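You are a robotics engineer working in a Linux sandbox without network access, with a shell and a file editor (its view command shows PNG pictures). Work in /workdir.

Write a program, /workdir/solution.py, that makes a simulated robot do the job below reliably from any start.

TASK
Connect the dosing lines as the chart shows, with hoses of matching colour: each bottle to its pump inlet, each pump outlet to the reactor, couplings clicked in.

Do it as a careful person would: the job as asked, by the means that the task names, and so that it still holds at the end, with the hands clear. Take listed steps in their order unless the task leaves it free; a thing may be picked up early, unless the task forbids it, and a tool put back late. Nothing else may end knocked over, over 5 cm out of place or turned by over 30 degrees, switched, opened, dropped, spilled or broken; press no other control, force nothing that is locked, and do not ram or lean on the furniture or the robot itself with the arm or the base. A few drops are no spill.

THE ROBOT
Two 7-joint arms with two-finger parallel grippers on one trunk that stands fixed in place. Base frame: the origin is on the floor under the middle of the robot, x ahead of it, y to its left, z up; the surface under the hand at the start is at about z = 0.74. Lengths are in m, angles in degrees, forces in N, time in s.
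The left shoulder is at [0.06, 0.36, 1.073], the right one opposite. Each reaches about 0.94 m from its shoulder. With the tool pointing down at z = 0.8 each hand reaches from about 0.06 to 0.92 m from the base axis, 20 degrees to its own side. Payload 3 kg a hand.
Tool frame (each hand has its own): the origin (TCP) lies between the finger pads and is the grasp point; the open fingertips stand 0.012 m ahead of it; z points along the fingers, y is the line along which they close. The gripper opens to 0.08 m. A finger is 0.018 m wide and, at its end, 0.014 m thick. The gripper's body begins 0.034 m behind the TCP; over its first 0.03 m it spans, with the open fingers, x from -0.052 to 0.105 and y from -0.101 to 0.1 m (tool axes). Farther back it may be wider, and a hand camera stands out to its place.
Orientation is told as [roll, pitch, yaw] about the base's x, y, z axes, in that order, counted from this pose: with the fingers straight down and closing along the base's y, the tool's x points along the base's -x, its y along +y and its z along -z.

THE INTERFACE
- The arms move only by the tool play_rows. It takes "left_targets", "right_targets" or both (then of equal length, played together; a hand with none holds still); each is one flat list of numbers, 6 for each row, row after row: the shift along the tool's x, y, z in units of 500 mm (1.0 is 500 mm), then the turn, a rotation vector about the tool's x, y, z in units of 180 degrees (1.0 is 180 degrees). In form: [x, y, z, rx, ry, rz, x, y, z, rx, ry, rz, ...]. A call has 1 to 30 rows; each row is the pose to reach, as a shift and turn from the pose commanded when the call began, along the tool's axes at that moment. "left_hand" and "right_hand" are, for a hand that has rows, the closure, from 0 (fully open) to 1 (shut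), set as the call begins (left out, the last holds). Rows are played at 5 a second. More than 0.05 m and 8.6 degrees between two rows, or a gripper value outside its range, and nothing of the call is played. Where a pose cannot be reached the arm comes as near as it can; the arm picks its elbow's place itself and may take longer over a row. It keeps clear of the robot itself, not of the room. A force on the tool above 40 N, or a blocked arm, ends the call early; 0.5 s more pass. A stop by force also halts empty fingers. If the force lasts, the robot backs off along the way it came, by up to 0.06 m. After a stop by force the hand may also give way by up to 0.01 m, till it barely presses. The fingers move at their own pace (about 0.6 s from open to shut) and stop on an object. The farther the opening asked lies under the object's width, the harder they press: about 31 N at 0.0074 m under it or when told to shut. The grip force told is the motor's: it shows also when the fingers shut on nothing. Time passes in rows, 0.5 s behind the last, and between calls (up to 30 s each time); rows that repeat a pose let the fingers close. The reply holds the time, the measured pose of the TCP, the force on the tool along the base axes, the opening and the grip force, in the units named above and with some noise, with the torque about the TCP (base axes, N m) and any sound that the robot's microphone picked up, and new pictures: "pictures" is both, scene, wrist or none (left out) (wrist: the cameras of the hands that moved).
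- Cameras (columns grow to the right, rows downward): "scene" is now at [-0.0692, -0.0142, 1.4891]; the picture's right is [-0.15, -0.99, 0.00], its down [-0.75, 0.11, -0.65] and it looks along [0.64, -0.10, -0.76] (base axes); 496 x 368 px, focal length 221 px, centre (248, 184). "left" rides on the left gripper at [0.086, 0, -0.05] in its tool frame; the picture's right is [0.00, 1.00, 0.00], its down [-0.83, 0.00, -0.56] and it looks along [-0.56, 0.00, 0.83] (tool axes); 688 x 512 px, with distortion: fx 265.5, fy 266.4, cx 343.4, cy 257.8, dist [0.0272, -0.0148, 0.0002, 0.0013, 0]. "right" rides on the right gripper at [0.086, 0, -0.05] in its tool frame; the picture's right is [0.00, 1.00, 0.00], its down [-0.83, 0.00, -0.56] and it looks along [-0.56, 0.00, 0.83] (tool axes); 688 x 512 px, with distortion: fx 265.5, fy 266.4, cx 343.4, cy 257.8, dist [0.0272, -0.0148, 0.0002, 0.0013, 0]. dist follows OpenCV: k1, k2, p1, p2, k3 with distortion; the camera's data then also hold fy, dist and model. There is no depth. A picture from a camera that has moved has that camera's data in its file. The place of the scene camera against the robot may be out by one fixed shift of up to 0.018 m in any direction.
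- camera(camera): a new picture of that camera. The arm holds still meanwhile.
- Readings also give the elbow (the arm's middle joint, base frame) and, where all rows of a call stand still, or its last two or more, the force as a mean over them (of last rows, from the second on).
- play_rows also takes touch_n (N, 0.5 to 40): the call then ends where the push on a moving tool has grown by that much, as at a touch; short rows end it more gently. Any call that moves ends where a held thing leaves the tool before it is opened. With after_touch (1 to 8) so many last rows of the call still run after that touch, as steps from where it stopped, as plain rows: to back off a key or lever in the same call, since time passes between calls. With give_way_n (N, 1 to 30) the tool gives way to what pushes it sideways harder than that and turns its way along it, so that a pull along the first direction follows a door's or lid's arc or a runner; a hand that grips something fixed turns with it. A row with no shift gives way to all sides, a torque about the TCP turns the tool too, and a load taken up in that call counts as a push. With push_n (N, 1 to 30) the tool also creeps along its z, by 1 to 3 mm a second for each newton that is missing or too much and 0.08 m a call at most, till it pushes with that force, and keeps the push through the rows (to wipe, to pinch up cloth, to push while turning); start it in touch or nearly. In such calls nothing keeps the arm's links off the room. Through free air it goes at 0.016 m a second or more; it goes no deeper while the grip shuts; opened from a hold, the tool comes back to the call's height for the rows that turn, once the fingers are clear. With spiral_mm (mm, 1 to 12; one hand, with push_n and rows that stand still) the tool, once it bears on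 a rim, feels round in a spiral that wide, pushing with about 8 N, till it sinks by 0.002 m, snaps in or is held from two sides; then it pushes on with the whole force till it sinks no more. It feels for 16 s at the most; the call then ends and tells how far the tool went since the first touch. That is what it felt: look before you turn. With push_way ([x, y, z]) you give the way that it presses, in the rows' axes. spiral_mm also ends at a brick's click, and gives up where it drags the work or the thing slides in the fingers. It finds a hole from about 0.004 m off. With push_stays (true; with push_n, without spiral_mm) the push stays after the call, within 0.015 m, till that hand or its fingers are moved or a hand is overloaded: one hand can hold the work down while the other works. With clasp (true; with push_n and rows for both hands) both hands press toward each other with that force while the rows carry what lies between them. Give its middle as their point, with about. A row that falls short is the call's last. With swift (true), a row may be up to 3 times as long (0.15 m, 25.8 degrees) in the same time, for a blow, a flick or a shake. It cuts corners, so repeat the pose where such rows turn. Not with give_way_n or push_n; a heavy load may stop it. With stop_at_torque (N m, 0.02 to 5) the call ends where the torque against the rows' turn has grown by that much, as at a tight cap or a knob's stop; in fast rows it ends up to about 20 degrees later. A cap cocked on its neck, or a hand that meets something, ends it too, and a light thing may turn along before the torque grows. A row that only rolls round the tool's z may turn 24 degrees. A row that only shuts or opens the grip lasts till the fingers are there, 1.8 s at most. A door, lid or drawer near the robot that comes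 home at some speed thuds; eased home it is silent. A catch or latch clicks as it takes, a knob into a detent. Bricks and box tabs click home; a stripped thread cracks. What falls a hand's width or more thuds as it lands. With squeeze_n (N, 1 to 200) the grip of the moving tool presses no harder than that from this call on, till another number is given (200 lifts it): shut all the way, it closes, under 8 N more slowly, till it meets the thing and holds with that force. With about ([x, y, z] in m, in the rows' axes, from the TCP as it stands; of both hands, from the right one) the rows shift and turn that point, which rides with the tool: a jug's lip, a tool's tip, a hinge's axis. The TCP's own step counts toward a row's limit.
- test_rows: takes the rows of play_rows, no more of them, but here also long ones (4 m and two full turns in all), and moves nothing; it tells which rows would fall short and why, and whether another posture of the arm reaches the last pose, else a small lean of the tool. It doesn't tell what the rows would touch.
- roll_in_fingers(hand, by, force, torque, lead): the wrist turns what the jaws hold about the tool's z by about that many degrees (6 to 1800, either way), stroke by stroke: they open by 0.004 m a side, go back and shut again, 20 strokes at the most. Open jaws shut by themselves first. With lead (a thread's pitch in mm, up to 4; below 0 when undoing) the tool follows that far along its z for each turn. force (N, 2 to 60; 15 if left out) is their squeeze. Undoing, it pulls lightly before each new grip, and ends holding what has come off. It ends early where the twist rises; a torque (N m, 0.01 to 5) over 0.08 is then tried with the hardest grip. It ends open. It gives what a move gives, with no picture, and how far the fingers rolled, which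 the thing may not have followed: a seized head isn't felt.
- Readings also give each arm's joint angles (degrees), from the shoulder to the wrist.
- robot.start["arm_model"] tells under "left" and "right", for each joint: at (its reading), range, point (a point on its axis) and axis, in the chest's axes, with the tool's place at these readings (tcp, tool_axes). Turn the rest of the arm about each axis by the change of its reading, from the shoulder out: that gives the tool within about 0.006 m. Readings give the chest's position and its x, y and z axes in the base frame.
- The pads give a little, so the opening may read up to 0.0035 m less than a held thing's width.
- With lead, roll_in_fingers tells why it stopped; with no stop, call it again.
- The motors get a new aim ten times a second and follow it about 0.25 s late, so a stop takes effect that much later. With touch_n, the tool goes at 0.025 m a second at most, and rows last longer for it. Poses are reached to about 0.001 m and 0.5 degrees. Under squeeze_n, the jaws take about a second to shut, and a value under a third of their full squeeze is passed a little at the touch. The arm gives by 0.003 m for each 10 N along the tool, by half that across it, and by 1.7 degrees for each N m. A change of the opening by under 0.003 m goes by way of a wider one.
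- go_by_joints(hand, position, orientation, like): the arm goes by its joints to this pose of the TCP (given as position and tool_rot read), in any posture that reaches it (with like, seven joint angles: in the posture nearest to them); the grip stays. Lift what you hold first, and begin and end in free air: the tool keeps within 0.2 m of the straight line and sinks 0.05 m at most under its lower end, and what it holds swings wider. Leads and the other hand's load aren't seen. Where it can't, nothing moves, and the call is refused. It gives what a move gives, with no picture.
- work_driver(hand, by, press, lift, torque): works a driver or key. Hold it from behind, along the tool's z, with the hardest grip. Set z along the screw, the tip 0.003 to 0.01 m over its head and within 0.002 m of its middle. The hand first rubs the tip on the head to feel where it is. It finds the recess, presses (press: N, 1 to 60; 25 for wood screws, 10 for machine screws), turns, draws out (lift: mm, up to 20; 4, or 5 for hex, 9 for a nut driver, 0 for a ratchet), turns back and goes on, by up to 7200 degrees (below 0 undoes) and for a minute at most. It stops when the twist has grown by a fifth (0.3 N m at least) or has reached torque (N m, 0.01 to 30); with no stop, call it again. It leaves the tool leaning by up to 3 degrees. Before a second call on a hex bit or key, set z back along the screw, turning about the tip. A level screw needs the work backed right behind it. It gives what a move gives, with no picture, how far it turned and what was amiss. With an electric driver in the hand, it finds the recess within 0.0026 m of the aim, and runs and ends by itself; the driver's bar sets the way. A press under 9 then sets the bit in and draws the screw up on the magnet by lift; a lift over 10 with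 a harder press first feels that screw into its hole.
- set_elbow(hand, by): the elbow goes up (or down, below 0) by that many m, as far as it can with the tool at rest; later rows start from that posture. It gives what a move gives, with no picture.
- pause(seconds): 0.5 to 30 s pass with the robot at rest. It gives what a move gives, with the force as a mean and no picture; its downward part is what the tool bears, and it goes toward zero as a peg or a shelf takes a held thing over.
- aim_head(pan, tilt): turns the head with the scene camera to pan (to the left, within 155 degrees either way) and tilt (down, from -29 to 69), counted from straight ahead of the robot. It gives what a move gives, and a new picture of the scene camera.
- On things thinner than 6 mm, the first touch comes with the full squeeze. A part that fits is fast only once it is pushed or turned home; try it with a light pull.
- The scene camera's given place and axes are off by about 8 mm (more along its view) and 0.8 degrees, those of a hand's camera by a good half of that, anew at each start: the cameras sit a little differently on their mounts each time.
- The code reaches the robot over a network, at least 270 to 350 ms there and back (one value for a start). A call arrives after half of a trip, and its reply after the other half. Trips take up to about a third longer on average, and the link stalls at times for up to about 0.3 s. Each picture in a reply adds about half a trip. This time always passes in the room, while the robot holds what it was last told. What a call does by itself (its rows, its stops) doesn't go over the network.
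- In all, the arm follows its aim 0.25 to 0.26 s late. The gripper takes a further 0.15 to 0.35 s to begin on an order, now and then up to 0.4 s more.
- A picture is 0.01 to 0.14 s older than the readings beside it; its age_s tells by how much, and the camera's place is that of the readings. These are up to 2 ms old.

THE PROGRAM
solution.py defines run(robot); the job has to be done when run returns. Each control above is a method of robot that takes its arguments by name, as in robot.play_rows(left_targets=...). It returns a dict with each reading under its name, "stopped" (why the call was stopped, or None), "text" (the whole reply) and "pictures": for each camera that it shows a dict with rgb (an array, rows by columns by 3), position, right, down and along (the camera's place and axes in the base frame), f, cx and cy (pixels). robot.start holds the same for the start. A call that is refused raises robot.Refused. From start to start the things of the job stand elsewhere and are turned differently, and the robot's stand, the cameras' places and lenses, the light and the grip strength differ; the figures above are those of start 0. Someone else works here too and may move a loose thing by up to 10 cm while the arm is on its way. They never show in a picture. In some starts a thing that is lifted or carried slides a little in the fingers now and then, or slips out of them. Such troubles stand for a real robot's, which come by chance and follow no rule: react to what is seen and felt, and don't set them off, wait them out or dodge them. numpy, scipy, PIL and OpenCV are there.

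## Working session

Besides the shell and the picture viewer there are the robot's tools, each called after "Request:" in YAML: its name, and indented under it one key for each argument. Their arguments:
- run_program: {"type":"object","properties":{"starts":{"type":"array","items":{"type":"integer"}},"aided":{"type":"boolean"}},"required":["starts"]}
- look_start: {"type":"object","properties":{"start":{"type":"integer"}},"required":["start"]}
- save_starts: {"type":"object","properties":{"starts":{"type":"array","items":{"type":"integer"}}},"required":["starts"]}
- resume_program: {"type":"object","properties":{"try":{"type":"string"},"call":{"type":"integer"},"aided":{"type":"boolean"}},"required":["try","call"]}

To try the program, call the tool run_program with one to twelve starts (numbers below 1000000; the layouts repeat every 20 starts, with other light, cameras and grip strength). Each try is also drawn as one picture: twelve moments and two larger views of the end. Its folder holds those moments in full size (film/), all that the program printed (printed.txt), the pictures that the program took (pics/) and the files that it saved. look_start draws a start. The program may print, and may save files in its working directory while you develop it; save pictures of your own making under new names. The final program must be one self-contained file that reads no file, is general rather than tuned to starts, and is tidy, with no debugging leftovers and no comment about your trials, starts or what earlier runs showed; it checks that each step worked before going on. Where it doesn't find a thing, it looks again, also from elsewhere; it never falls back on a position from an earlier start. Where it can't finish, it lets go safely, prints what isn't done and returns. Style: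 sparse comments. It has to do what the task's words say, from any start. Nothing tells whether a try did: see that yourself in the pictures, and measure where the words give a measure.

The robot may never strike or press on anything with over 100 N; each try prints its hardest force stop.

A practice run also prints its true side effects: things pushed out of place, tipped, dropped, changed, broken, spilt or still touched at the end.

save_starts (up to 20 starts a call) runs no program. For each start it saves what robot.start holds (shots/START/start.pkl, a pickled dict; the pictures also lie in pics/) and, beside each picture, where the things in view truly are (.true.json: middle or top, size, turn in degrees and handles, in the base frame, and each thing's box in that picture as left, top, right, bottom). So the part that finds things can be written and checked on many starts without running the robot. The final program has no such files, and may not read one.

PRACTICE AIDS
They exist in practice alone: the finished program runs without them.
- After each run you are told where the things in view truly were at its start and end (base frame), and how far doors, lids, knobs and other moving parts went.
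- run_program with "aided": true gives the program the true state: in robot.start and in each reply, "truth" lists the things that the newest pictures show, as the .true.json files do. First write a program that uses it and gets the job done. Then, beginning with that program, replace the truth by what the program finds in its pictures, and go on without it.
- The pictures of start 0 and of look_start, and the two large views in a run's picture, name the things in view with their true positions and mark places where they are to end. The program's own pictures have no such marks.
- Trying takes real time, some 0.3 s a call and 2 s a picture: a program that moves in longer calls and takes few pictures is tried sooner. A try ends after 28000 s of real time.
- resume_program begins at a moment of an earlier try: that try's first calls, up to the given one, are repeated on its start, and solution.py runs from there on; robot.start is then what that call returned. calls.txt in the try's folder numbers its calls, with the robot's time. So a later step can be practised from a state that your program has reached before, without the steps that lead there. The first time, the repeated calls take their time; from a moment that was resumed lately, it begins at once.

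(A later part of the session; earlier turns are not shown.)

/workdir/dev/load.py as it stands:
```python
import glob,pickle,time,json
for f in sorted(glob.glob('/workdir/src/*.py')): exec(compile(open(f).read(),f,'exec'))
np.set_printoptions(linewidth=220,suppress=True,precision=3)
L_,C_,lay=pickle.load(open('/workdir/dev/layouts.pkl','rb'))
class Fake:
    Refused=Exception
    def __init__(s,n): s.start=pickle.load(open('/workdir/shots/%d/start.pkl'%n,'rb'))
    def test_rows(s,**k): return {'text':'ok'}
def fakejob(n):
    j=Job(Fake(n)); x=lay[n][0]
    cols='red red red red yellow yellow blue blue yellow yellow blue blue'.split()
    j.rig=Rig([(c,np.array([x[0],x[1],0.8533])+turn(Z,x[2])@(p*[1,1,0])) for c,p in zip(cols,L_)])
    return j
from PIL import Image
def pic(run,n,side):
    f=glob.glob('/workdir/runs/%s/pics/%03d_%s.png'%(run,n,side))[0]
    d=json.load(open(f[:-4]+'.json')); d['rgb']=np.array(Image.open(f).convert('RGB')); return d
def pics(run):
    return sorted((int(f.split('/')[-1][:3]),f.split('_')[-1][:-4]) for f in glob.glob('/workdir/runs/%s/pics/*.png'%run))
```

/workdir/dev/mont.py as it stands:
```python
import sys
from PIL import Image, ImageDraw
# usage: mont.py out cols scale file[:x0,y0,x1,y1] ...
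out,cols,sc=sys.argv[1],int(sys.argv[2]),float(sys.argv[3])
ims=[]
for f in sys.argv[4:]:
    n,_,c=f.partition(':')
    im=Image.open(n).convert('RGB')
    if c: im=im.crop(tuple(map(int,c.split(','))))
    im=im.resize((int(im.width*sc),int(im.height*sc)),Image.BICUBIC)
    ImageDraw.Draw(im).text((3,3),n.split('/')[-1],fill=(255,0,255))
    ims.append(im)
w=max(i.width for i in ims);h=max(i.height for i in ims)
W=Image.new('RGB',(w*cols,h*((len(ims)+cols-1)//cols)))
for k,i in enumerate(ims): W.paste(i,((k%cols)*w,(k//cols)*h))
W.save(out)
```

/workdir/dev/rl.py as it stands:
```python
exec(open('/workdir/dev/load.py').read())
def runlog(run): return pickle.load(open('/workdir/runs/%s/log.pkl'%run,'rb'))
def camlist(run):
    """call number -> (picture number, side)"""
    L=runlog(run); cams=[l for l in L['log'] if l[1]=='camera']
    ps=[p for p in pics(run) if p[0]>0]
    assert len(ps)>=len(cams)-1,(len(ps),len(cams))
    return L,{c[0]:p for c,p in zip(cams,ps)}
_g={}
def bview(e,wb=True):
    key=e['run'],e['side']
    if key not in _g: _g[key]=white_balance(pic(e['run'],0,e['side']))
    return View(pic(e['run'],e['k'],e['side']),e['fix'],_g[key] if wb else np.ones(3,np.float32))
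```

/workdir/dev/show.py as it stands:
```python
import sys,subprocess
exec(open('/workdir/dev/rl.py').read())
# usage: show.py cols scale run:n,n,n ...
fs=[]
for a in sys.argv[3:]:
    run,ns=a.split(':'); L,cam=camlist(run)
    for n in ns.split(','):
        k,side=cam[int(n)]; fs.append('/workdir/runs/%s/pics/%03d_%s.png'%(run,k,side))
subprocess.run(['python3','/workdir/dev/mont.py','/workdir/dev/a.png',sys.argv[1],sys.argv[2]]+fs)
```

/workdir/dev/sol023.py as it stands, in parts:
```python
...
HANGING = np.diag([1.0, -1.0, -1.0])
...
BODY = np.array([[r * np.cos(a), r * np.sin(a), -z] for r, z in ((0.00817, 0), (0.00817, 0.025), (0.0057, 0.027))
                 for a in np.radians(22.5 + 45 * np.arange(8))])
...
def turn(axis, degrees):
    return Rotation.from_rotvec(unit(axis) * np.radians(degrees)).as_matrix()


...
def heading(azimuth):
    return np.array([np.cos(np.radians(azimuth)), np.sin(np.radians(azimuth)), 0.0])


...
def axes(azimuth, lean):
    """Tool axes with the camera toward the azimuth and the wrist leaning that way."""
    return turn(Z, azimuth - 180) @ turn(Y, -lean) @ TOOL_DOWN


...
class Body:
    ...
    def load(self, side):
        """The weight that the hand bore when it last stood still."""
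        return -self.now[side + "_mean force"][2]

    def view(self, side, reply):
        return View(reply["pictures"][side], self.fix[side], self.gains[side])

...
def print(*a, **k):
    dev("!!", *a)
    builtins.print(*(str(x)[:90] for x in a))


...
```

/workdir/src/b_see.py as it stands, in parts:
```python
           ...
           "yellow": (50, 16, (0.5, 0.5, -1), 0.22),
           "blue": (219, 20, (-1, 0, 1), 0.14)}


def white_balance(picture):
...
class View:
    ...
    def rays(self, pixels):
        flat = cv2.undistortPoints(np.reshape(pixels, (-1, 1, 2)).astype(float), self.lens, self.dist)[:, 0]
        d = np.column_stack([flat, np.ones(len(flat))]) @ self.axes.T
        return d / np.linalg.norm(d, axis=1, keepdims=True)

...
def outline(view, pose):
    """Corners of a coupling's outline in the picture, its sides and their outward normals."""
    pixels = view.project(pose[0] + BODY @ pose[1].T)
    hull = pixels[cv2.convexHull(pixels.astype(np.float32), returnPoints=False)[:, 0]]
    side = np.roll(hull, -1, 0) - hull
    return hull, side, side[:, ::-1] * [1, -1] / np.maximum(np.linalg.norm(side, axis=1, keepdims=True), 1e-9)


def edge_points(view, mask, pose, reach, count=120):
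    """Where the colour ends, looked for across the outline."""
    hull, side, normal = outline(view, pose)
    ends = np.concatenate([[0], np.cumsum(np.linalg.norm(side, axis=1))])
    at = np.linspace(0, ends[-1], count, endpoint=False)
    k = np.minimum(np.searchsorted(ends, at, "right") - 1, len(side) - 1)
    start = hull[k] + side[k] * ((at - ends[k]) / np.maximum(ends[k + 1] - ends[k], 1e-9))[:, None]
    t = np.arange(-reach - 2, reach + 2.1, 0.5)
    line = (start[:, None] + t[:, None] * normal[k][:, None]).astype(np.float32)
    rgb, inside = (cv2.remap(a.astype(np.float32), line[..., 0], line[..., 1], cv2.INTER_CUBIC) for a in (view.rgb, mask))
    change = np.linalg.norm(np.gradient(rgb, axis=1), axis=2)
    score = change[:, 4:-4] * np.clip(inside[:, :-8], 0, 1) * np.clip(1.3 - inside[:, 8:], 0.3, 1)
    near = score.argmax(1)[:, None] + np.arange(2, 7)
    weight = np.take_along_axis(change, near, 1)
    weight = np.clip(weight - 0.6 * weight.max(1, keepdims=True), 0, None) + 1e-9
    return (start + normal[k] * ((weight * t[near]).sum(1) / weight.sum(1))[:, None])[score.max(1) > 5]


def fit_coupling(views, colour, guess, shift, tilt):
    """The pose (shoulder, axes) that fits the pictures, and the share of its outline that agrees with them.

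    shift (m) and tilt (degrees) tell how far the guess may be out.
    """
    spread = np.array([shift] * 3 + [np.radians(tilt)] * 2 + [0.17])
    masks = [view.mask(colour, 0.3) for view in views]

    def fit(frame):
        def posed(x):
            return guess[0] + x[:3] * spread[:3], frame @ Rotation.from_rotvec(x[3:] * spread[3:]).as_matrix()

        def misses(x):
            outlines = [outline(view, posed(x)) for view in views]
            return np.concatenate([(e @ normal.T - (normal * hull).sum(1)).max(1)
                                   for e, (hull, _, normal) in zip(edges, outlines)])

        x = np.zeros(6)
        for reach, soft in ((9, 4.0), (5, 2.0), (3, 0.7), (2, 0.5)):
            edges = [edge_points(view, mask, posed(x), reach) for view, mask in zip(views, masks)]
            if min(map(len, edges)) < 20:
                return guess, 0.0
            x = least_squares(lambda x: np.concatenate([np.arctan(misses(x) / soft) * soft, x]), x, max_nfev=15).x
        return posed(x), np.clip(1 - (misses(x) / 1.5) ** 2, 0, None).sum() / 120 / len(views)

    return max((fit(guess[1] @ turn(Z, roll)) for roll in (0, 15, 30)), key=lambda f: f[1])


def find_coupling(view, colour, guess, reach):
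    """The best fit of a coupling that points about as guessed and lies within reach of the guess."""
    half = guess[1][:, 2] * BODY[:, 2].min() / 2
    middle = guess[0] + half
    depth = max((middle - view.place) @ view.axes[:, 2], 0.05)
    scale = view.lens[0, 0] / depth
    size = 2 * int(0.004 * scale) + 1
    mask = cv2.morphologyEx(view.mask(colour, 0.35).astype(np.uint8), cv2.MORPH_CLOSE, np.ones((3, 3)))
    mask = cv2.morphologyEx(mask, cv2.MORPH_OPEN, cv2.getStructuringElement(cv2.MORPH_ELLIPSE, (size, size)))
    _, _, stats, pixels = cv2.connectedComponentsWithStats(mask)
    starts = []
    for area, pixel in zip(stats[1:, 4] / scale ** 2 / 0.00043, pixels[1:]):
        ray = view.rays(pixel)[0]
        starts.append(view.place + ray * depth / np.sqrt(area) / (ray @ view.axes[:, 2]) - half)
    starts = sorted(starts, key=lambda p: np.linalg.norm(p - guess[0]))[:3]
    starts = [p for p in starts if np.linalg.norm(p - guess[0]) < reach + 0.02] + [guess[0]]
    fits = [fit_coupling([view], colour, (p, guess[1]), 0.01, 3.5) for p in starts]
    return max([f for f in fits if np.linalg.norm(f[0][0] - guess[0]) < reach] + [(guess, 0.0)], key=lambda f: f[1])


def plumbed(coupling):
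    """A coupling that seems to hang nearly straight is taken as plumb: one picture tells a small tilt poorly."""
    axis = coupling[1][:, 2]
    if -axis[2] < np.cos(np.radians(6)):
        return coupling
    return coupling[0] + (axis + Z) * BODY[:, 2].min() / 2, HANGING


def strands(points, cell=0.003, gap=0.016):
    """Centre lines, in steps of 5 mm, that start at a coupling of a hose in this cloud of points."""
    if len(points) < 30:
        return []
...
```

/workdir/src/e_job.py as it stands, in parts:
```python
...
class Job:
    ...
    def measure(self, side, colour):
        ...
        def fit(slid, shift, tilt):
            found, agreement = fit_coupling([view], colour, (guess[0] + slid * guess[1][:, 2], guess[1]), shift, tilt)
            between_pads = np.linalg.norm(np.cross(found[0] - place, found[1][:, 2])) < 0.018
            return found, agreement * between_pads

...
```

```bash
cd /workdir && for s in 16 10 4; do echo == $s; grep -A24 FAULT runs/022_start$s/dev.txt | grep -E "FAULT|sight|_drop|held|!!" | cut -c1-130; done; python3 dev/show.py 3 0.75 022_start10:70,75 022_start17:309,341 022_start1:219 022_start7:208
```

```text
== 16
FAULT carry_inner right
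  #64 124.0 carry/_drop r [ 0.601 -0.072  0.921] q[  75   28  -41  118  138    6 -118] F[0 0 1] g0.0325   
  #65 126.0 carry/_drop r [ 0.601 -0.072  0.921] q[  75   28  -41  118  138    6 -118] F[-1  1  0] g0.0046   
!! a held thing left the tool
    sight #74 [0.4012 0.0588 1.0302] tilt 0.0 err [ 0.2 -2.2 -1.8] true tilt 2 q 0.98
    sight #76 [0.4014 0.0588 1.03  ] tilt 0.0 err [ 0.4 -2.2 -2. ] true tilt 2 q 0.97
    sight #78 [0.4016 0.0596 1.0303] tilt 0.0 err [ 0.6 -1.4 -1.7] true tilt 2 q 0.92
    held #80 right s 0.0237 out 0.0113 slant 44.7 err [ 0.4 -0.2 -1.7] true tilt 2 q [0.59] seen 0.0123 45.1
    held #82 left s 0.0248 out 0.0078 slant 42.8 err [-0.1 -0.8 -0.7] true tilt 1 q [0.63] seen 0.0079 42.7
    held #83 right s 0.0236 out 0.0103 slant 44.4 err [ 0.2 -1.3 -1.5] true tilt 3 q [0.62] seen 0.0097 44.2
FAULT carry_outer left
  #191 384.1 carry/_drop l [0.64  0.118 1.009] q[  61   21  -52  115   73   63 -115] F[-1  0  0] g0.0321   
  #192 386.1 carry/_drop l [0.64  0.118 1.009] q[  61   21  -52  115   73   63 -115] F[1 0 0] g0.0000   
!! a held thing left the tool
    sight #199 [ 0.4084 -0.0632  1.0335] tilt 0.0 err [ 1.4 -2.2 -1.5] true tilt 3 q 0.97
    sight #201 [ 0.4078 -0.0607  1.0339] tilt 0.0 err [ 0.8  0.3 -1.1] true tilt 3 q 0.92
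    sight #203 [ 0.409  -0.0631  1.0327] tilt 0.0 err [ 0.   0.9 -1.3] true tilt 3 q 0.95
    held #206 left s 0.0258 out 0.0091 slant 43.9 err [-0.3  1.4 -1.5] true tilt 3 q [0.67] seen 0.0095 43.8
    held #208 left s 0.0258 out 0.0093 slant 43.4 err [ 0.1  0.7 -1.1] true tilt 3 q [0.61] seen 0.0095 43.1
    held #209 right s 0.0244 out 0.0070 slant 42.7 err [-0.2 -0.8 -0.6] true tilt 1 q [0.83] seen 0.0071 42.4
    held #212 right s 0.0247 out 0.0073 slant 42.6 err [ 0.1  0.5 -0.9] true tilt 1 q [0.82] seen 0.0076 42.5
FAULT carry_inner right
  #321 637.5 carry/_drop r [ 0.498 -0.078  0.923] q[  88   13  -49  134  145    7 -135] F[0 1 0] g0.0321   
  #322 639.5 carry/_drop r [ 0.498 -0.078  0.923] q[  88   13  -49  134  145    7 -135] F[1 0 0] g0.0000   
!! a held thing left the tool
    sight #329 [0.4029 0.0588 1.0335] tilt 0.0 err [ 70.9  73.8 285.5] true tilt 90 q 0.99
    sight #331 [0.403  0.0588 1.0335] tilt 0.0 err [ 71.   73.8 285.5] true tilt 90 q 0.97
    sight #333 [0.4031 0.0586 1.0321] tilt 0.0 err [ 71.1  73.6 284.1] true tilt 90 q 0.93
    held #335 right s 0.0259 out 0.0077 slant 43.7 err [ 70.2  74.5 284.1] true tilt 90 q [0.66] seen 0.0081 43.4
    held #337 left s 0.0248 out 0.0082 slant 42.3 err [136.4 159.  279.4] true tilt 90 q [0.63] seen 0.0084 42.1
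    held #338 right s 0.0261 out 0.0081 slant 43.8 err [137.8  10.5 160.9] true tilt 90 q [0.65] seen 0.0083 43.9
    held #341 right s 0.0261 out 0.0079 slant 43.6 err [186.6 -50.9 147.8] true tilt 90 q [0.68] seen 0.0079 43.5
== 10
FAULT carry_inner right
  #60 121.3 carry/_drop r [ 0.56  -0.094  0.922] q[  88   26  -52  125  141    4 -113] F[1 0 0] g0.0321   
  #61 123.7 carry/_drop r [ 0.56  -0.094  0.922] q[  88   26  -52  125  141    4 -113] F[0 1 0] g0.0044   
!! a held thing left the tool
    sight #71 [0.4185 0.0635 1.0479] tilt 13.2 err [ 3.7  4.9 -3.3] true tilt 32 q 0.48
    sight #73 [0.4148 0.0627 1.0481] tilt 24.9 err [ 0.9  3.3 -1.5] true tilt 32 q 0.83
    sight #75 [0.4151 0.0629 1.0489] tilt 29.5 err [ 1.   2.6 -0.9] true tilt 32 q 0.90
    held #78 right s 0.0245 out 0.0067 slant 43.3 err [-0.   1.9 -0.9] true tilt 32 q [0.59] seen 0.0064 42.7
    held #80 left s 0.0248 out 0.0087 slant 42.7 err [-0.   0.4 -1.8] true tilt 1 q [0.67] seen 0.0088 42.5
    held #81 right s 0.0241 out 0.0064 slant 42.8 err [ 0.5  0.7 -1.5] true tilt 4 q [0.61] seen 0.0063 42.5
FAULT carry_outer left
  #200 405.2 carry/_drop l [0.6   0.089 1.009] q[  68   14  -51  122   70   54 -112] F[0 0 1] g0.0322   
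  #201 407.3 carry/_drop l [0.6   0.089 1.009] q[  68   14  -51  122   70   54 -112] F[0 1 0] g0.0000   
!! a held thing left the tool
    sight #208 [ 0.4065 -0.0618  1.0341] tilt 0.0 err [ 0.5 -1.8 -1.9] true tilt 3 q 0.97
    sight #210 [ 0.406  -0.0592  1.0342] tilt 0.0 err [ 0.   0.8 -1.8] true tilt 3 q 0.98
    sight #212 [ 0.4064 -0.0612  1.0328] tilt 0.0 err [ 0.4  0.8 -1.2] true tilt 3 q 0.96
    held #215 left s 0.0253 out 0.0090 slant 43.9 err [ 0.   2.  -2.2] true tilt 3 q [0.71] seen 0.0097 43.8
    held #217 left s 0.0254 out 0.0088 slant 44.7 err [-0.1  1.7 -1.7] true tilt 3 q [0.67] seen 0.0085 45.2
    held #218 right s 0.0248 out 0.0082 slant 42.6 err [ 0.9  1.1 -1. ] true tilt 0 q [0.72] seen 0.0084 42.3
    held #221 right s 0.0246 out 0.0085 slant 42.3 err [ 1.   0.2 -1.2] true tilt 1 q [0.68] seen 0.0088 42.1
FAULT carry_inner right
  #328 665.6 carry/_drop r [ 0.458 -0.111  0.923] q[  72    0  -37  145  142   11 -149] F[-1  0  1] g0.0318   
  #329 667.7 carry/_drop r [ 0.458 -0.111  0.923] q[  72    0  -37  145  142   11 -149] F[0 0 0] g0.0000   
!! a held thing left the tool
    sight #336 [0.4029 0.0637 1.0324] tilt 0.0 err [ 1.9  4.7 -1.6] true tilt 2 q 0.98
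    sight #338 [0.402  0.0606 1.0321] tilt 0.0 err [ 1.   1.6 -0.9] true tilt 2 q 0.97
    sight #340 [0.4027 0.0641 1.031 ] tilt 0.0 err [ 0.7  1.1 -2. ] true tilt 3 q 0.95
    held #343 right s 0.0261 out 0.0096 slant 43.9 err [-0.2 -0.6 -2. ] true tilt 3 q [0.65] seen 0.0107 43.7
    held #345 left s 0.0252 out 0.0098 slant 42.9 err [ 0.1 -0.7 -1. ] true tilt 1 q [0.8] seen 0.0097 42.9
    held #346 right s 0.0262 out 0.0105 slant 43.4 err [ 0.1  0.2 -1.3] true tilt 2 q [0.62] seen 0.0112 43.0
    held #349 right s 0.0258 out 0.0107 slant 43.1 err [ 0.4  0.6 -1.9] true tilt 2 q [0.65] seen 0.0110 42.9
== 4
FAULT carry_inner right
  #61 126.5 carry/_drop r [0.554 0.016 0.923] q[  82   33  -37  110  140   -7 -106] F[-1  0 -1] g0.0319   
  #62 128.6 carry/_drop r [0.554 0.016 0.923] q[  82   33  -37  110  140   -7 -106] F[0 0 0] g0.0051   
!! a held thing left the tool
    sight #77 [0.437  0.1345 1.0115] tilt 0.0 err [ 24.   76.5 -39.5] true tilt 32 q 0.46
!! the hanging coupling is not seen
    sight #85 [0.4066 0.0607 1.0392] tilt 17.8 err [-0.7 -3.9 -2.1] true tilt 32 q 0.63
FAULT carry_outer left
  #208 424.9 carry/_drop l [0.595 0.199 1.01 ] q[  58    8  -53  127   62   58 -118] F[1 0 0] g0.0319   
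  #209 427.0 carry/_drop l [0.595 0.199 1.01 ] q[  58    8  -53  127   62   58 -118] F[ 0 -1 -1] g0.0000   
!! a held thing left the tool
    sight #216 [ 0.4004 -0.0697  1.0314] tilt 0.0 err [ 1.4  0.3 -1.6] true tilt 4 q 0.96
    sight #218 [ 0.4012 -0.0524  1.0473] tilt 0.0 err [ 1.2 -0.4 -1.7] true tilt 4 q 0.93
    sight #220 [ 0.4005 -0.0505  1.0473] tilt 0.0 err [ 0.5  1.5 -1.7] true tilt 4 q 0.97
    sight #222 [ 0.4021 -0.0545  1.0461] tilt 0.0 err [ 1.1  0.5 -1.9] true tilt 3 q 0.95
    held #225 left s 0.0261 out 0.0095 slant 43.6 err [-0.6  2.8 -1.5] true tilt 4 q [0.87] seen 0.0106 43.4
    held #227 left s 0.0259 out 0.0106 slant 43.0 err [ 0.2  1.4 -1.6] true tilt 3 q [0.78] seen 0.0114 42.7
    held #228 right s 0.0250 out 0.0079 slant 42.8 err [ 0.3  1.6 -0.8] true tilt 1 q [0.75] seen 0.0080 42.5
FAULT carry_inner right
  #340 713.0 carry/_drop r [0.451 0.001 0.923] q[ 106   19  -56  132  143    6 -124] F[0 0 1] g0.0325   
  #341 715.1 carry/_drop r [0.451 0.001 0.923] q[ 106   19  -56  132  143    6 -124] F[ 0 -1  0] g0.0000   
!! a held thing left the tool
    sight #348 [0.4051 0.0698 1.0332] tilt 0.0 err [116.1   0.8 285.2] true tilt 90 q 0.99
    sight #350 [0.4007 0.0538 1.0486] tilt 0.0 err [111.7 -15.2 300.6] true tilt 90 q 0.98
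    sight #352 [0.4001 0.0519 1.0487] tilt 0.0 err [111.1 -17.1 300.7] true tilt 90 q 0.98
    sight #354 [0.4017 0.0573 1.0479] tilt 0.0 err [112.7 -11.7 299.9] true tilt 90 q 0.95
    held #357 right s 0.0255 out 0.0136 slant 43.6 err [114.3  -5.9 298.3] true tilt 90 q [0.72] seen 0.0136 43.6
    held #359 left s 0.0255 out 0.0074 slant 43.7 err [129.9 163.1 279.1] true tilt 90 q [0.73] seen 0.0070 43.9
    held #360 right s 0.0254 out 0.0138 slant 43.3 err [130.6  12.6 161.2] true tilt 90 q [0.69] seen 0.0140 43.1
```

View /workdir/dev/a.png

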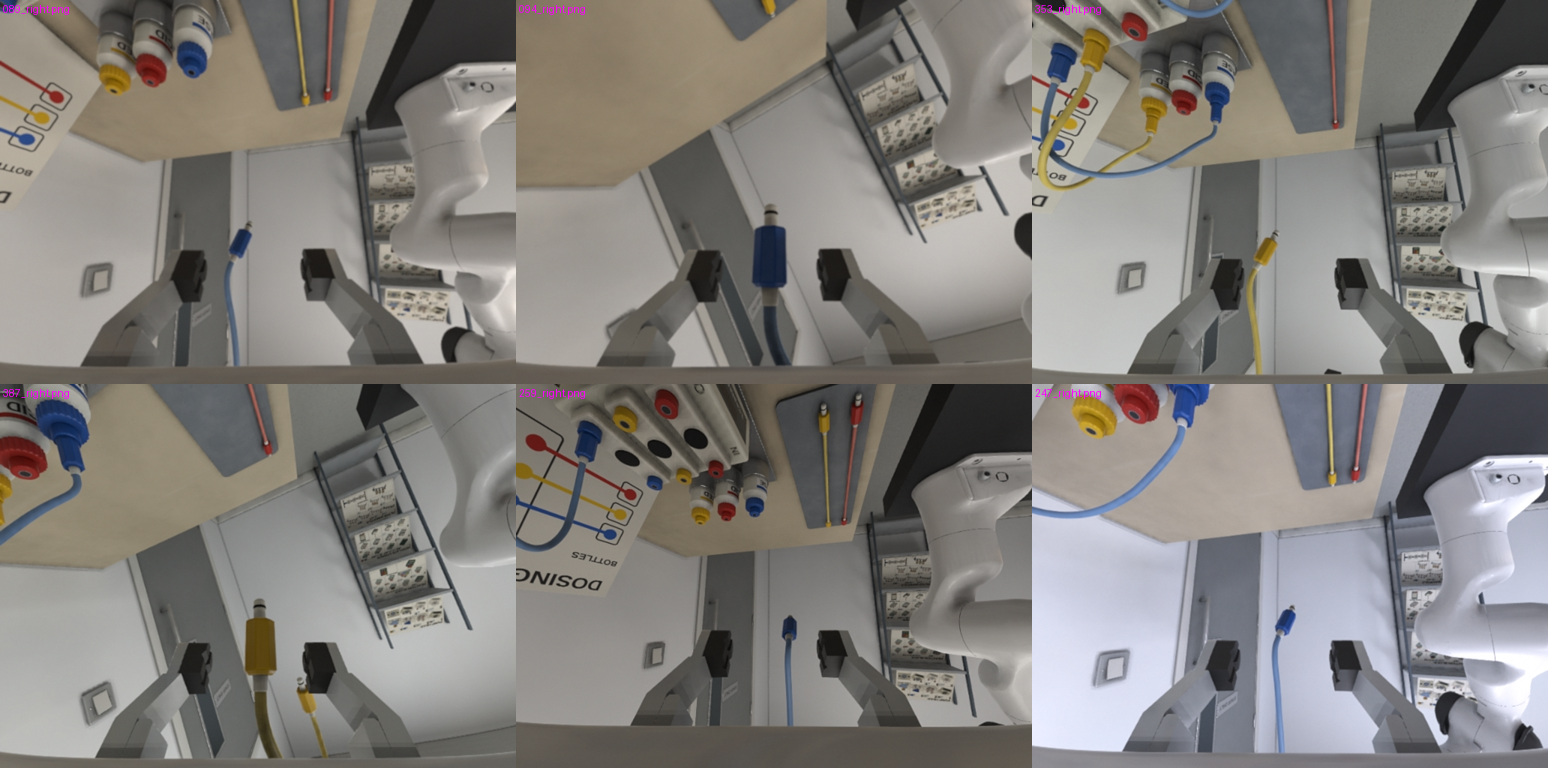

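```bash
cd /workdir && python3 - <<'E'
p='src/b_see.py'; s=open(p).read()
a=s.index('def find_coupling'); b=s.index('def plumbed')
s=s[:a]+'''def find_coupling(view, colour, guess, reach):
    """The best fit of a coupling within reach of the guess; on a kinked hose it may point far from plumb."""
    half = BODY[:, 2].min() / 2 * Z
    middle = guess[0] + guess[1] @ half
    depth = max((middle - view.place) @ view.axes[:, 2], 0.05)
    scale = view.lens[0, 0] / depth
    size = 2 * int(0.004 * scale) + 1
    mask = cv2.morphologyEx(view.mask(colour, 0.35).astype(np.uint8), cv2.MORPH_CLOSE, np.ones((3, 3)))
    mask = cv2.morphologyEx(mask, cv2.MORPH_OPEN, cv2.getStructuringElement(cv2.MORPH_ELLIPSE, (size, size)))
    _, _, stats, pixels = cv2.connectedComponentsWithStats(mask)
    spots = []
    for area, pixel in zip(stats[1:, 4] / scale ** 2 / 0.00043, pixels[1:]):
        ray = view.rays(pixel)[0]
        spots.append(view.place + ray * depth / np.sqrt(area) / (ray @ view.axes[:, 2]))
    spots = [p for p in sorted(spots, key=lambda p: np.linalg.norm(p - middle))[:3] if np.linalg.norm(p - middle) < reach + 0.02]

    def best(middles, frames, tilt):
        fits = [fit_coupling(view, colour, (p - frame @ half, frame), 0.01, tilt) for p in middles for frame in frames]
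        near = [fit for fit in fits if np.linalg.norm(fit[0][0] + fit[0][1] @ half - middle) < reach]
        return max(near + [(guess, 0.0)], key=lambda fit: fit[1])

    found, quality = best(spots + [middle], [guess[1]], 3.5)
    if quality < 0.88:
        middles = [found[0] + found[1] @ half] if quality > 0.4 else spots
        tilted, agreement = best(middles, [turn(heading(a), 35) @ HANGING for a in range(0, 360, 60)], 15)
        if agreement > max(quality + 0.08, 0.65):
            return tilted, agreement
    return found, quality


'''+s[b:]
a=s.index('def fit_coupling'); b=s.index('def find_coupling')
s=s[:a]+'''def fit_coupling(view, colour, guess, shift, tilt):
    """The pose (shoulder, axes) that fits the picture, and the share of its outline that agrees with it.

    shift (m) and tilt (degrees) tell how far the guess may be out.
    """
    spread = np.array([shift] * 3 + [np.radians(tilt)] * 2 + [0.17])
    mask = view.mask(colour, 0.3).astype(np.float32)

    def fit(frame):
        def posed(x):
            return guess[0] + x[:3] * spread[:3], frame @ Rotation.from_rotvec(x[3:] * spread[3:]).as_matrix()

        def misses(x):
            hull, _, normal = outline(view, posed(x))
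            return (edge @ normal.T - (normal * hull).sum(1)).max(1)

        x = np.zeros(6)
        for reach, soft in ((9, 4.0), (5, 2.0), (3, 0.7), (2, 0.5)):
            edge = edge_points(view, mask, posed(x), reach)
            if len(edge) < 20:
                return guess, 0.0
            x = least_squares(lambda x: np.concatenate([np.arctan(misses(x) / soft) * soft, x]), x, max_nfev=15).x
        return posed(x), np.clip(1 - (misses(x) / 1.5) ** 2, 0, None).sum() / EDGE_POINTS

    return max((fit(guess[1] @ turn(Z, roll)) for roll in (0, 15, 30)), key=lambda f: f[1])


'''+s[b:]
s=s.replace('def edge_points(view, mask, pose, reach, count=120):','def edge_points(view, mask, pose, reach):').replace('np.linspace(0, ends[-1], count, endpoint=False)','np.linspace(0, ends[-1], EDGE_POINTS, endpoint=False)')
s=s.replace('cv2.remap(a.astype(np.float32), line','cv2.remap(a, line')
s=s.replace('''           "blue": (219, 20, (-1, 0, 1), 0.14)}
''','''           "blue": (219, 20, (-1, 0, 1), 0.14)}
EDGE_POINTS = 120
''')
open(p,'w').write(s)
p='src/e_job.py'; s=open(p).read(); s=s.replace('fit_coupling([view], colour','fit_coupling(view, colour'); open(p,'w').write(s)
E
cat > dev/t46.py <<'E'
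exec(open('/workdir/dev/rl.py').read())
import sys
from multiprocessing import Pool
cv2.setNumThreads(1)
B=pickle.load(open('/workdir/dev/bench%s.pkl'%sys.argv[1],'rb'))
S=[e for e in B if e['kind']=='sight' and e['centre'][2]>0.95 and np.linalg.norm(e['centre']-e['pose'][0])<0.25]
if sys.argv[1]=='022':
    seen=set(); S2=[]
    for e in S:
        key=(e['run'],e['tilt']//3,tuple((e['pose'][0]/0.02).round()))
        if e['tilt']>9 and key not in seen: seen.add(key); S2.append(e)
    S=S2
S=S[::int(sys.argv[2])]
def one(e):
    v=bview(e); t=time.time()
    near=np.linalg.norm(e['centre']-e['pose'][0])<0.07
    guess=(e['centre']-0.007*Z,HANGING) if near else (np.array([0.4,0.05*np.sign(e['centre'][1]),1.05]),HANGING)
    c,q=find_coupling(v,e['colour'],guess,0.03 if near else 0.13)
    err=c[0]-0.006*c[1][:,2]-e['centre']+0.0014*Z
    return e['run'],e['n'],e['colour'],np.linalg.norm(e['centre']-v.place).round(3),e['tilt'],np.degrees(np.arccos(-c[1][2,2])).round(1),c[1][:2,2].round(2),(1000*err).round(1),round(q,2),round(time.time()-t,1)
with Pool(2) as p: R=p.map(one,S)
print(len(R),'mean time',np.mean([r[-1] for r in R]))
for r in R:
    if sys.argv[1]=='022' or r[5]>6 or r[8]<0.8: print(*r)
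E
python3 dev/t46.py 022 1; python3 dev/t46.py 021 2
```

```text
55 mean time 0.8072727272727271
022_start1 166 blue 0.218 32 38.1 [0.35 0.51] [0.8 1.2 1.1] 0.9 1.0
022_start1 168 blue 0.162 32 38.2 [0.35 0.51] [0.5 0.4 1.2] 0.86 0.9
022_start1 170 blue 0.119 32 37.1 [0.34 0.5 ] [0.3 0.5 0.8] 0.84 0.9
022_start1 179 blue 0.25 20 17.7 [-0.28 -0.12] [ 0.3 -0.9  0.8] 0.96 0.1
022_start1 183 blue 0.128 19 18.3 [-0.3 -0.1] [0.4 0.6 0.2] 0.96 0.2
022_start1 185 blue 0.097 19 18.8 [-0.32 -0.02] [ 1.  -1.1  0.2] 0.86 0.8
022_start1 219 blue 0.237 59 1.4 [-0.02  0.02] [14.1 79.9 -0.1] 0.34 0.8
022_start1 222 blue 0.334 59 59.4 [0.13 0.85] [0.3 1.4 0.5] 0.91 0.8
022_start1 224 blue 0.164 59 60.8 [0.12 0.86] [-0.1 -0.1  0.8] 0.81 0.7
022_start1 226 blue 0.138 61 3.3 [-0.05  0.02] [ 1.  -8.5 -0.5] 0.26 0.1
022_start1 512 red 0.206 37 39.1 [ 0.34 -0.53] [ 1.4 -5.5  1.2] 0.85 0.8
022_start1 516 red 0.137 36 40.4 [ 0.34 -0.55] [ 0.2 -1.3  1. ] 0.87 0.9
022_start1 518 red 0.101 36 39.6 [ 0.34 -0.54] [ 0.4 -0.8  1.8] 0.84 0.9
022_start1 572 red 0.101 36 38.8 [ 0.33 -0.53] [ 0.9 -0.3  1.9] 0.83 0.9
022_start1 619 red 0.22 43 46.8 [ 0.35 -0.64] [ 0.6 -0.6  1.6] 0.84 0.7
022_start1 622 red 0.317 43 1.8 [-0.03 -0.  ] [ 14.9 -79.5 -20.7] 0.46 0.8
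022_start1 624 red 0.127 45 49.5 [ 0.4  -0.65] [ 0.5 -0.3  1.1] 0.8 0.9
022_start1 650 red 0.133 43 46.9 [ 0.37 -0.63] [ 0.  -0.9  1.2] 0.82 0.8
022_start1 652 red 0.1 43 46.2 [ 0.37 -0.62] [ 0.6 -0.3  1. ] 0.8 0.9
022_start10 70 blue 0.216 32 26.0 [-0.35  0.26] [ 3.   8.3 -0.6] 0.92 0.8
022_start10 73 blue 0.139 32 30.3 [-0.29  0.41] [1.  3.3 1. ] 0.88 0.9
022_start10 75 blue 0.101 32 33.0 [-0.27  0.47] [1.5 3.5 1.1] 0.97 0.8
022_start17 309 yellow 0.23 33 30.6 [-0.4   0.31] [-0.3 -0.  -0.4] 0.9 0.7
022_start17 312 yellow 0.324 33 33.6 [-0.39  0.39] [ 2.4  6.9 -0.9] 0.91 0.7
022_start17 337 yellow 0.218 30 27.2 [-0.2   0.41] [0.7 5.2 0.8] 0.91 0.8
022_start17 339 yellow 0.153 30 29.6 [-0.18  0.46] [0.2 2.5 0.6] 0.9 0.9
022_start17 341 yellow 0.113 30 27.1 [-0.2   0.41] [0.  1.9 0.3] 0.92 0.9
022_start17 350 yellow 0.221 34 38.6 [ 0.42 -0.47] [ 0.1 -1.3  1. ] 0.81 0.8
022_start17 353 yellow 0.319 34 30.1 [0.5  0.07] [ 2.7 -4.9 -1.1] 0.72 0.9
022_start17 368 yellow 0.143 33 37.5 [ 0.45 -0.41] [ 0.1 -0.1  0.8] 0.87 0.9
022_start17 370 yellow 0.102 33 37.3 [ 0.45 -0.4 ] [0.1 0.1 0.6] 0.79 0.9
022_start17 413 yellow 0.143 33 36.2 [ 0.48 -0.34] [ 0.4 -0.6  0.7] 0.87 0.9
022_start17 415 yellow 0.101 33 30.3 [ 0.47 -0.18] [0.6 0.2 0.1] 0.82 0.9
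022_start3 311 yellow 0.212 35 38.3 [ 0.36 -0.5 ] [ 0.5 -3.8  1. ] 0.88 0.8
022_start3 315 yellow 0.151 35 36.3 [ 0.37 -0.46] [ 1.1 -1.4  0.2] 0.88 0.9
022_start3 317 yellow 0.112 35 39.4 [ 0.37 -0.52] [ 0.6 -1.3  0.5] 0.85 0.9
022_start3 332 yellow 0.206 32 26.8 [-0.38  0.24] [28.8 -8.1  1.7] 0.93 0.7
022_start3 333 yellow 0.285 28 30.6 [-0.44  0.26] [-22.5  18.4  -5.7] 0.94 0.7
022_start3 363 yellow 0.152 32 31.9 [-0.11  0.52] [1.7 2.1 0. ] 0.86 0.9
022_start3 365 yellow 0.107 33 32.4 [-0.1   0.53] [0.8 2.  0.5] 0.85 0.9
022_start3 375 yellow 0.234 59 53.1 [ 0.53 -0.6 ] [  2.1 -16.1   1.4] 0.83 0.7
022_start3 378 yellow 0.324 59 0.3 [-0.  0.] [ 18.6 -89.4 -16.5] 0.5 0.8
022_start3 380 yellow 0.126 60 63.3 [ 0.53 -0.72] [ 0.4 -0.7  0.3] 0.86 0.9
022_start4 71 blue 0.214 32 26.5 [-0.32  0.31] [ 5.  14.5 -0.7] 0.9 0.8
022_start4 74 blue 0.309 32 27.9 [-0.47  0.02] [ 9.4 32.9 -8.8] 0.86 1.0
022_start4 79 blue 0.146 34 30.6 [-0.28  0.43] [0.5 3.1 0.7] 0.96 0.7
022_start4 87 blue 0.149 32 27.3 [-0.3   0.35] [2.2 8.1 0.7] 0.91 0.9
022_start4 89 blue 0.099 32 30.3 [-0.27  0.43] [1.3 3.5 1.1] 0.96 0.8
022_start7 165 blue 0.224 46 46.9 [-0.09  0.72] [1.7 4.8 1. ] 0.86 0.9
022_start7 167 blue 0.143 46 49.2 [-0.07  0.75] [0.9 1.2 0.3] 0.82 0.9
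022_start7 169 blue 0.115 46 49.9 [-0.06  0.76] [0.3 0.3 1. ] 0.82 0.9
022_start7 208 blue 0.229 45 46.7 [-0.14  0.71] [1.3 5.9 0.3] 0.87 0.9
022_start7 211 blue 0.322 45 0.5 [ 0.   -0.01] [ 21.5  91.2 -22.6] 0.47 0.9
022_start7 235 blue 0.134 48 51.0 [-0.19  0.75] [-0.3  0.8  0.9] 0.85 0.9
022_start7 256 blue 0.33 46 50.7 [-0.38 -0.67] [ 20.7  89.7 -19.5] 0.65 0.9
184 mean time 0.2065217391304348
021_start38 40 blue 0.094 0 1.0 [0.   0.02] [ 0.5  0.9 -0.2] 0.69 0.8
```

```bash
cd /workdir && grep -h "held #" runs/02[13]_*/dev.txt | sed -E 's/.*q \[([^]]*)\].*/\1/' | awk '{m=0; for(i=1;i<=NF;i++) if($i>m) m=$i; print m}' | sort -n | head -8 | tr '\n' ' '; grep -h "sight #" runs/02[13]_*/dev.txt | awk '{print $NF}' | sort -n | head -8 | tr '\n' ' '; python3 dev/show.py 3 0.75 022_start0:216 022_start2:261 022_start3:106 022_start5:105,423 022_start17:106; cat dev/t34.py
```

```text
0.42 0.46 0.46 0.46 0.47 0.48 0.49 0.49 0.70 0.78 0.80 0.82 0.83 0.84 0.84 0.84 exec(open('/workdir/dev/rl.py').read())
import sys
def hose_lines(t,shift=np.zeros(3)):
    a,b=np.array(t['corners'][0]),np.array(t['corners'][2]); a[2]=b[2]=0.7505
    d=unit(b-a); h=a+shift-d*0.037+np.arange(78)[:,None]*0.005*d
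    return [h,h[::-1]]
t0=time.time()
for n in range(20):
    j=fakejob(n); row=[]
    for i,line in enumerate(j.rig.lines[::2]):
        for l in j.rig.lines: l.plugged=set()
        for l in j.rig.lines[:2*i+1]: l.plugged=set(SIDES)
        for t in lay[n][1]:
            if t['name'].startswith(line.colour):
                r=j.choose_pick(j.rig.lines[2*i+1],hose_lines(t))
                row.append('%s%s:'%(line.colour[0],'L' if t['centre'][1]>j.rig.centre[1] else 'R')+('%s %.3f %3d %4d'%(r[0].side[0],r[0].arc,r[0].lean,r[0].twist) if r else '   NONE         '))
    print('%2d'%n,*row,sep=' | ')
print(time.time()-t0)
```

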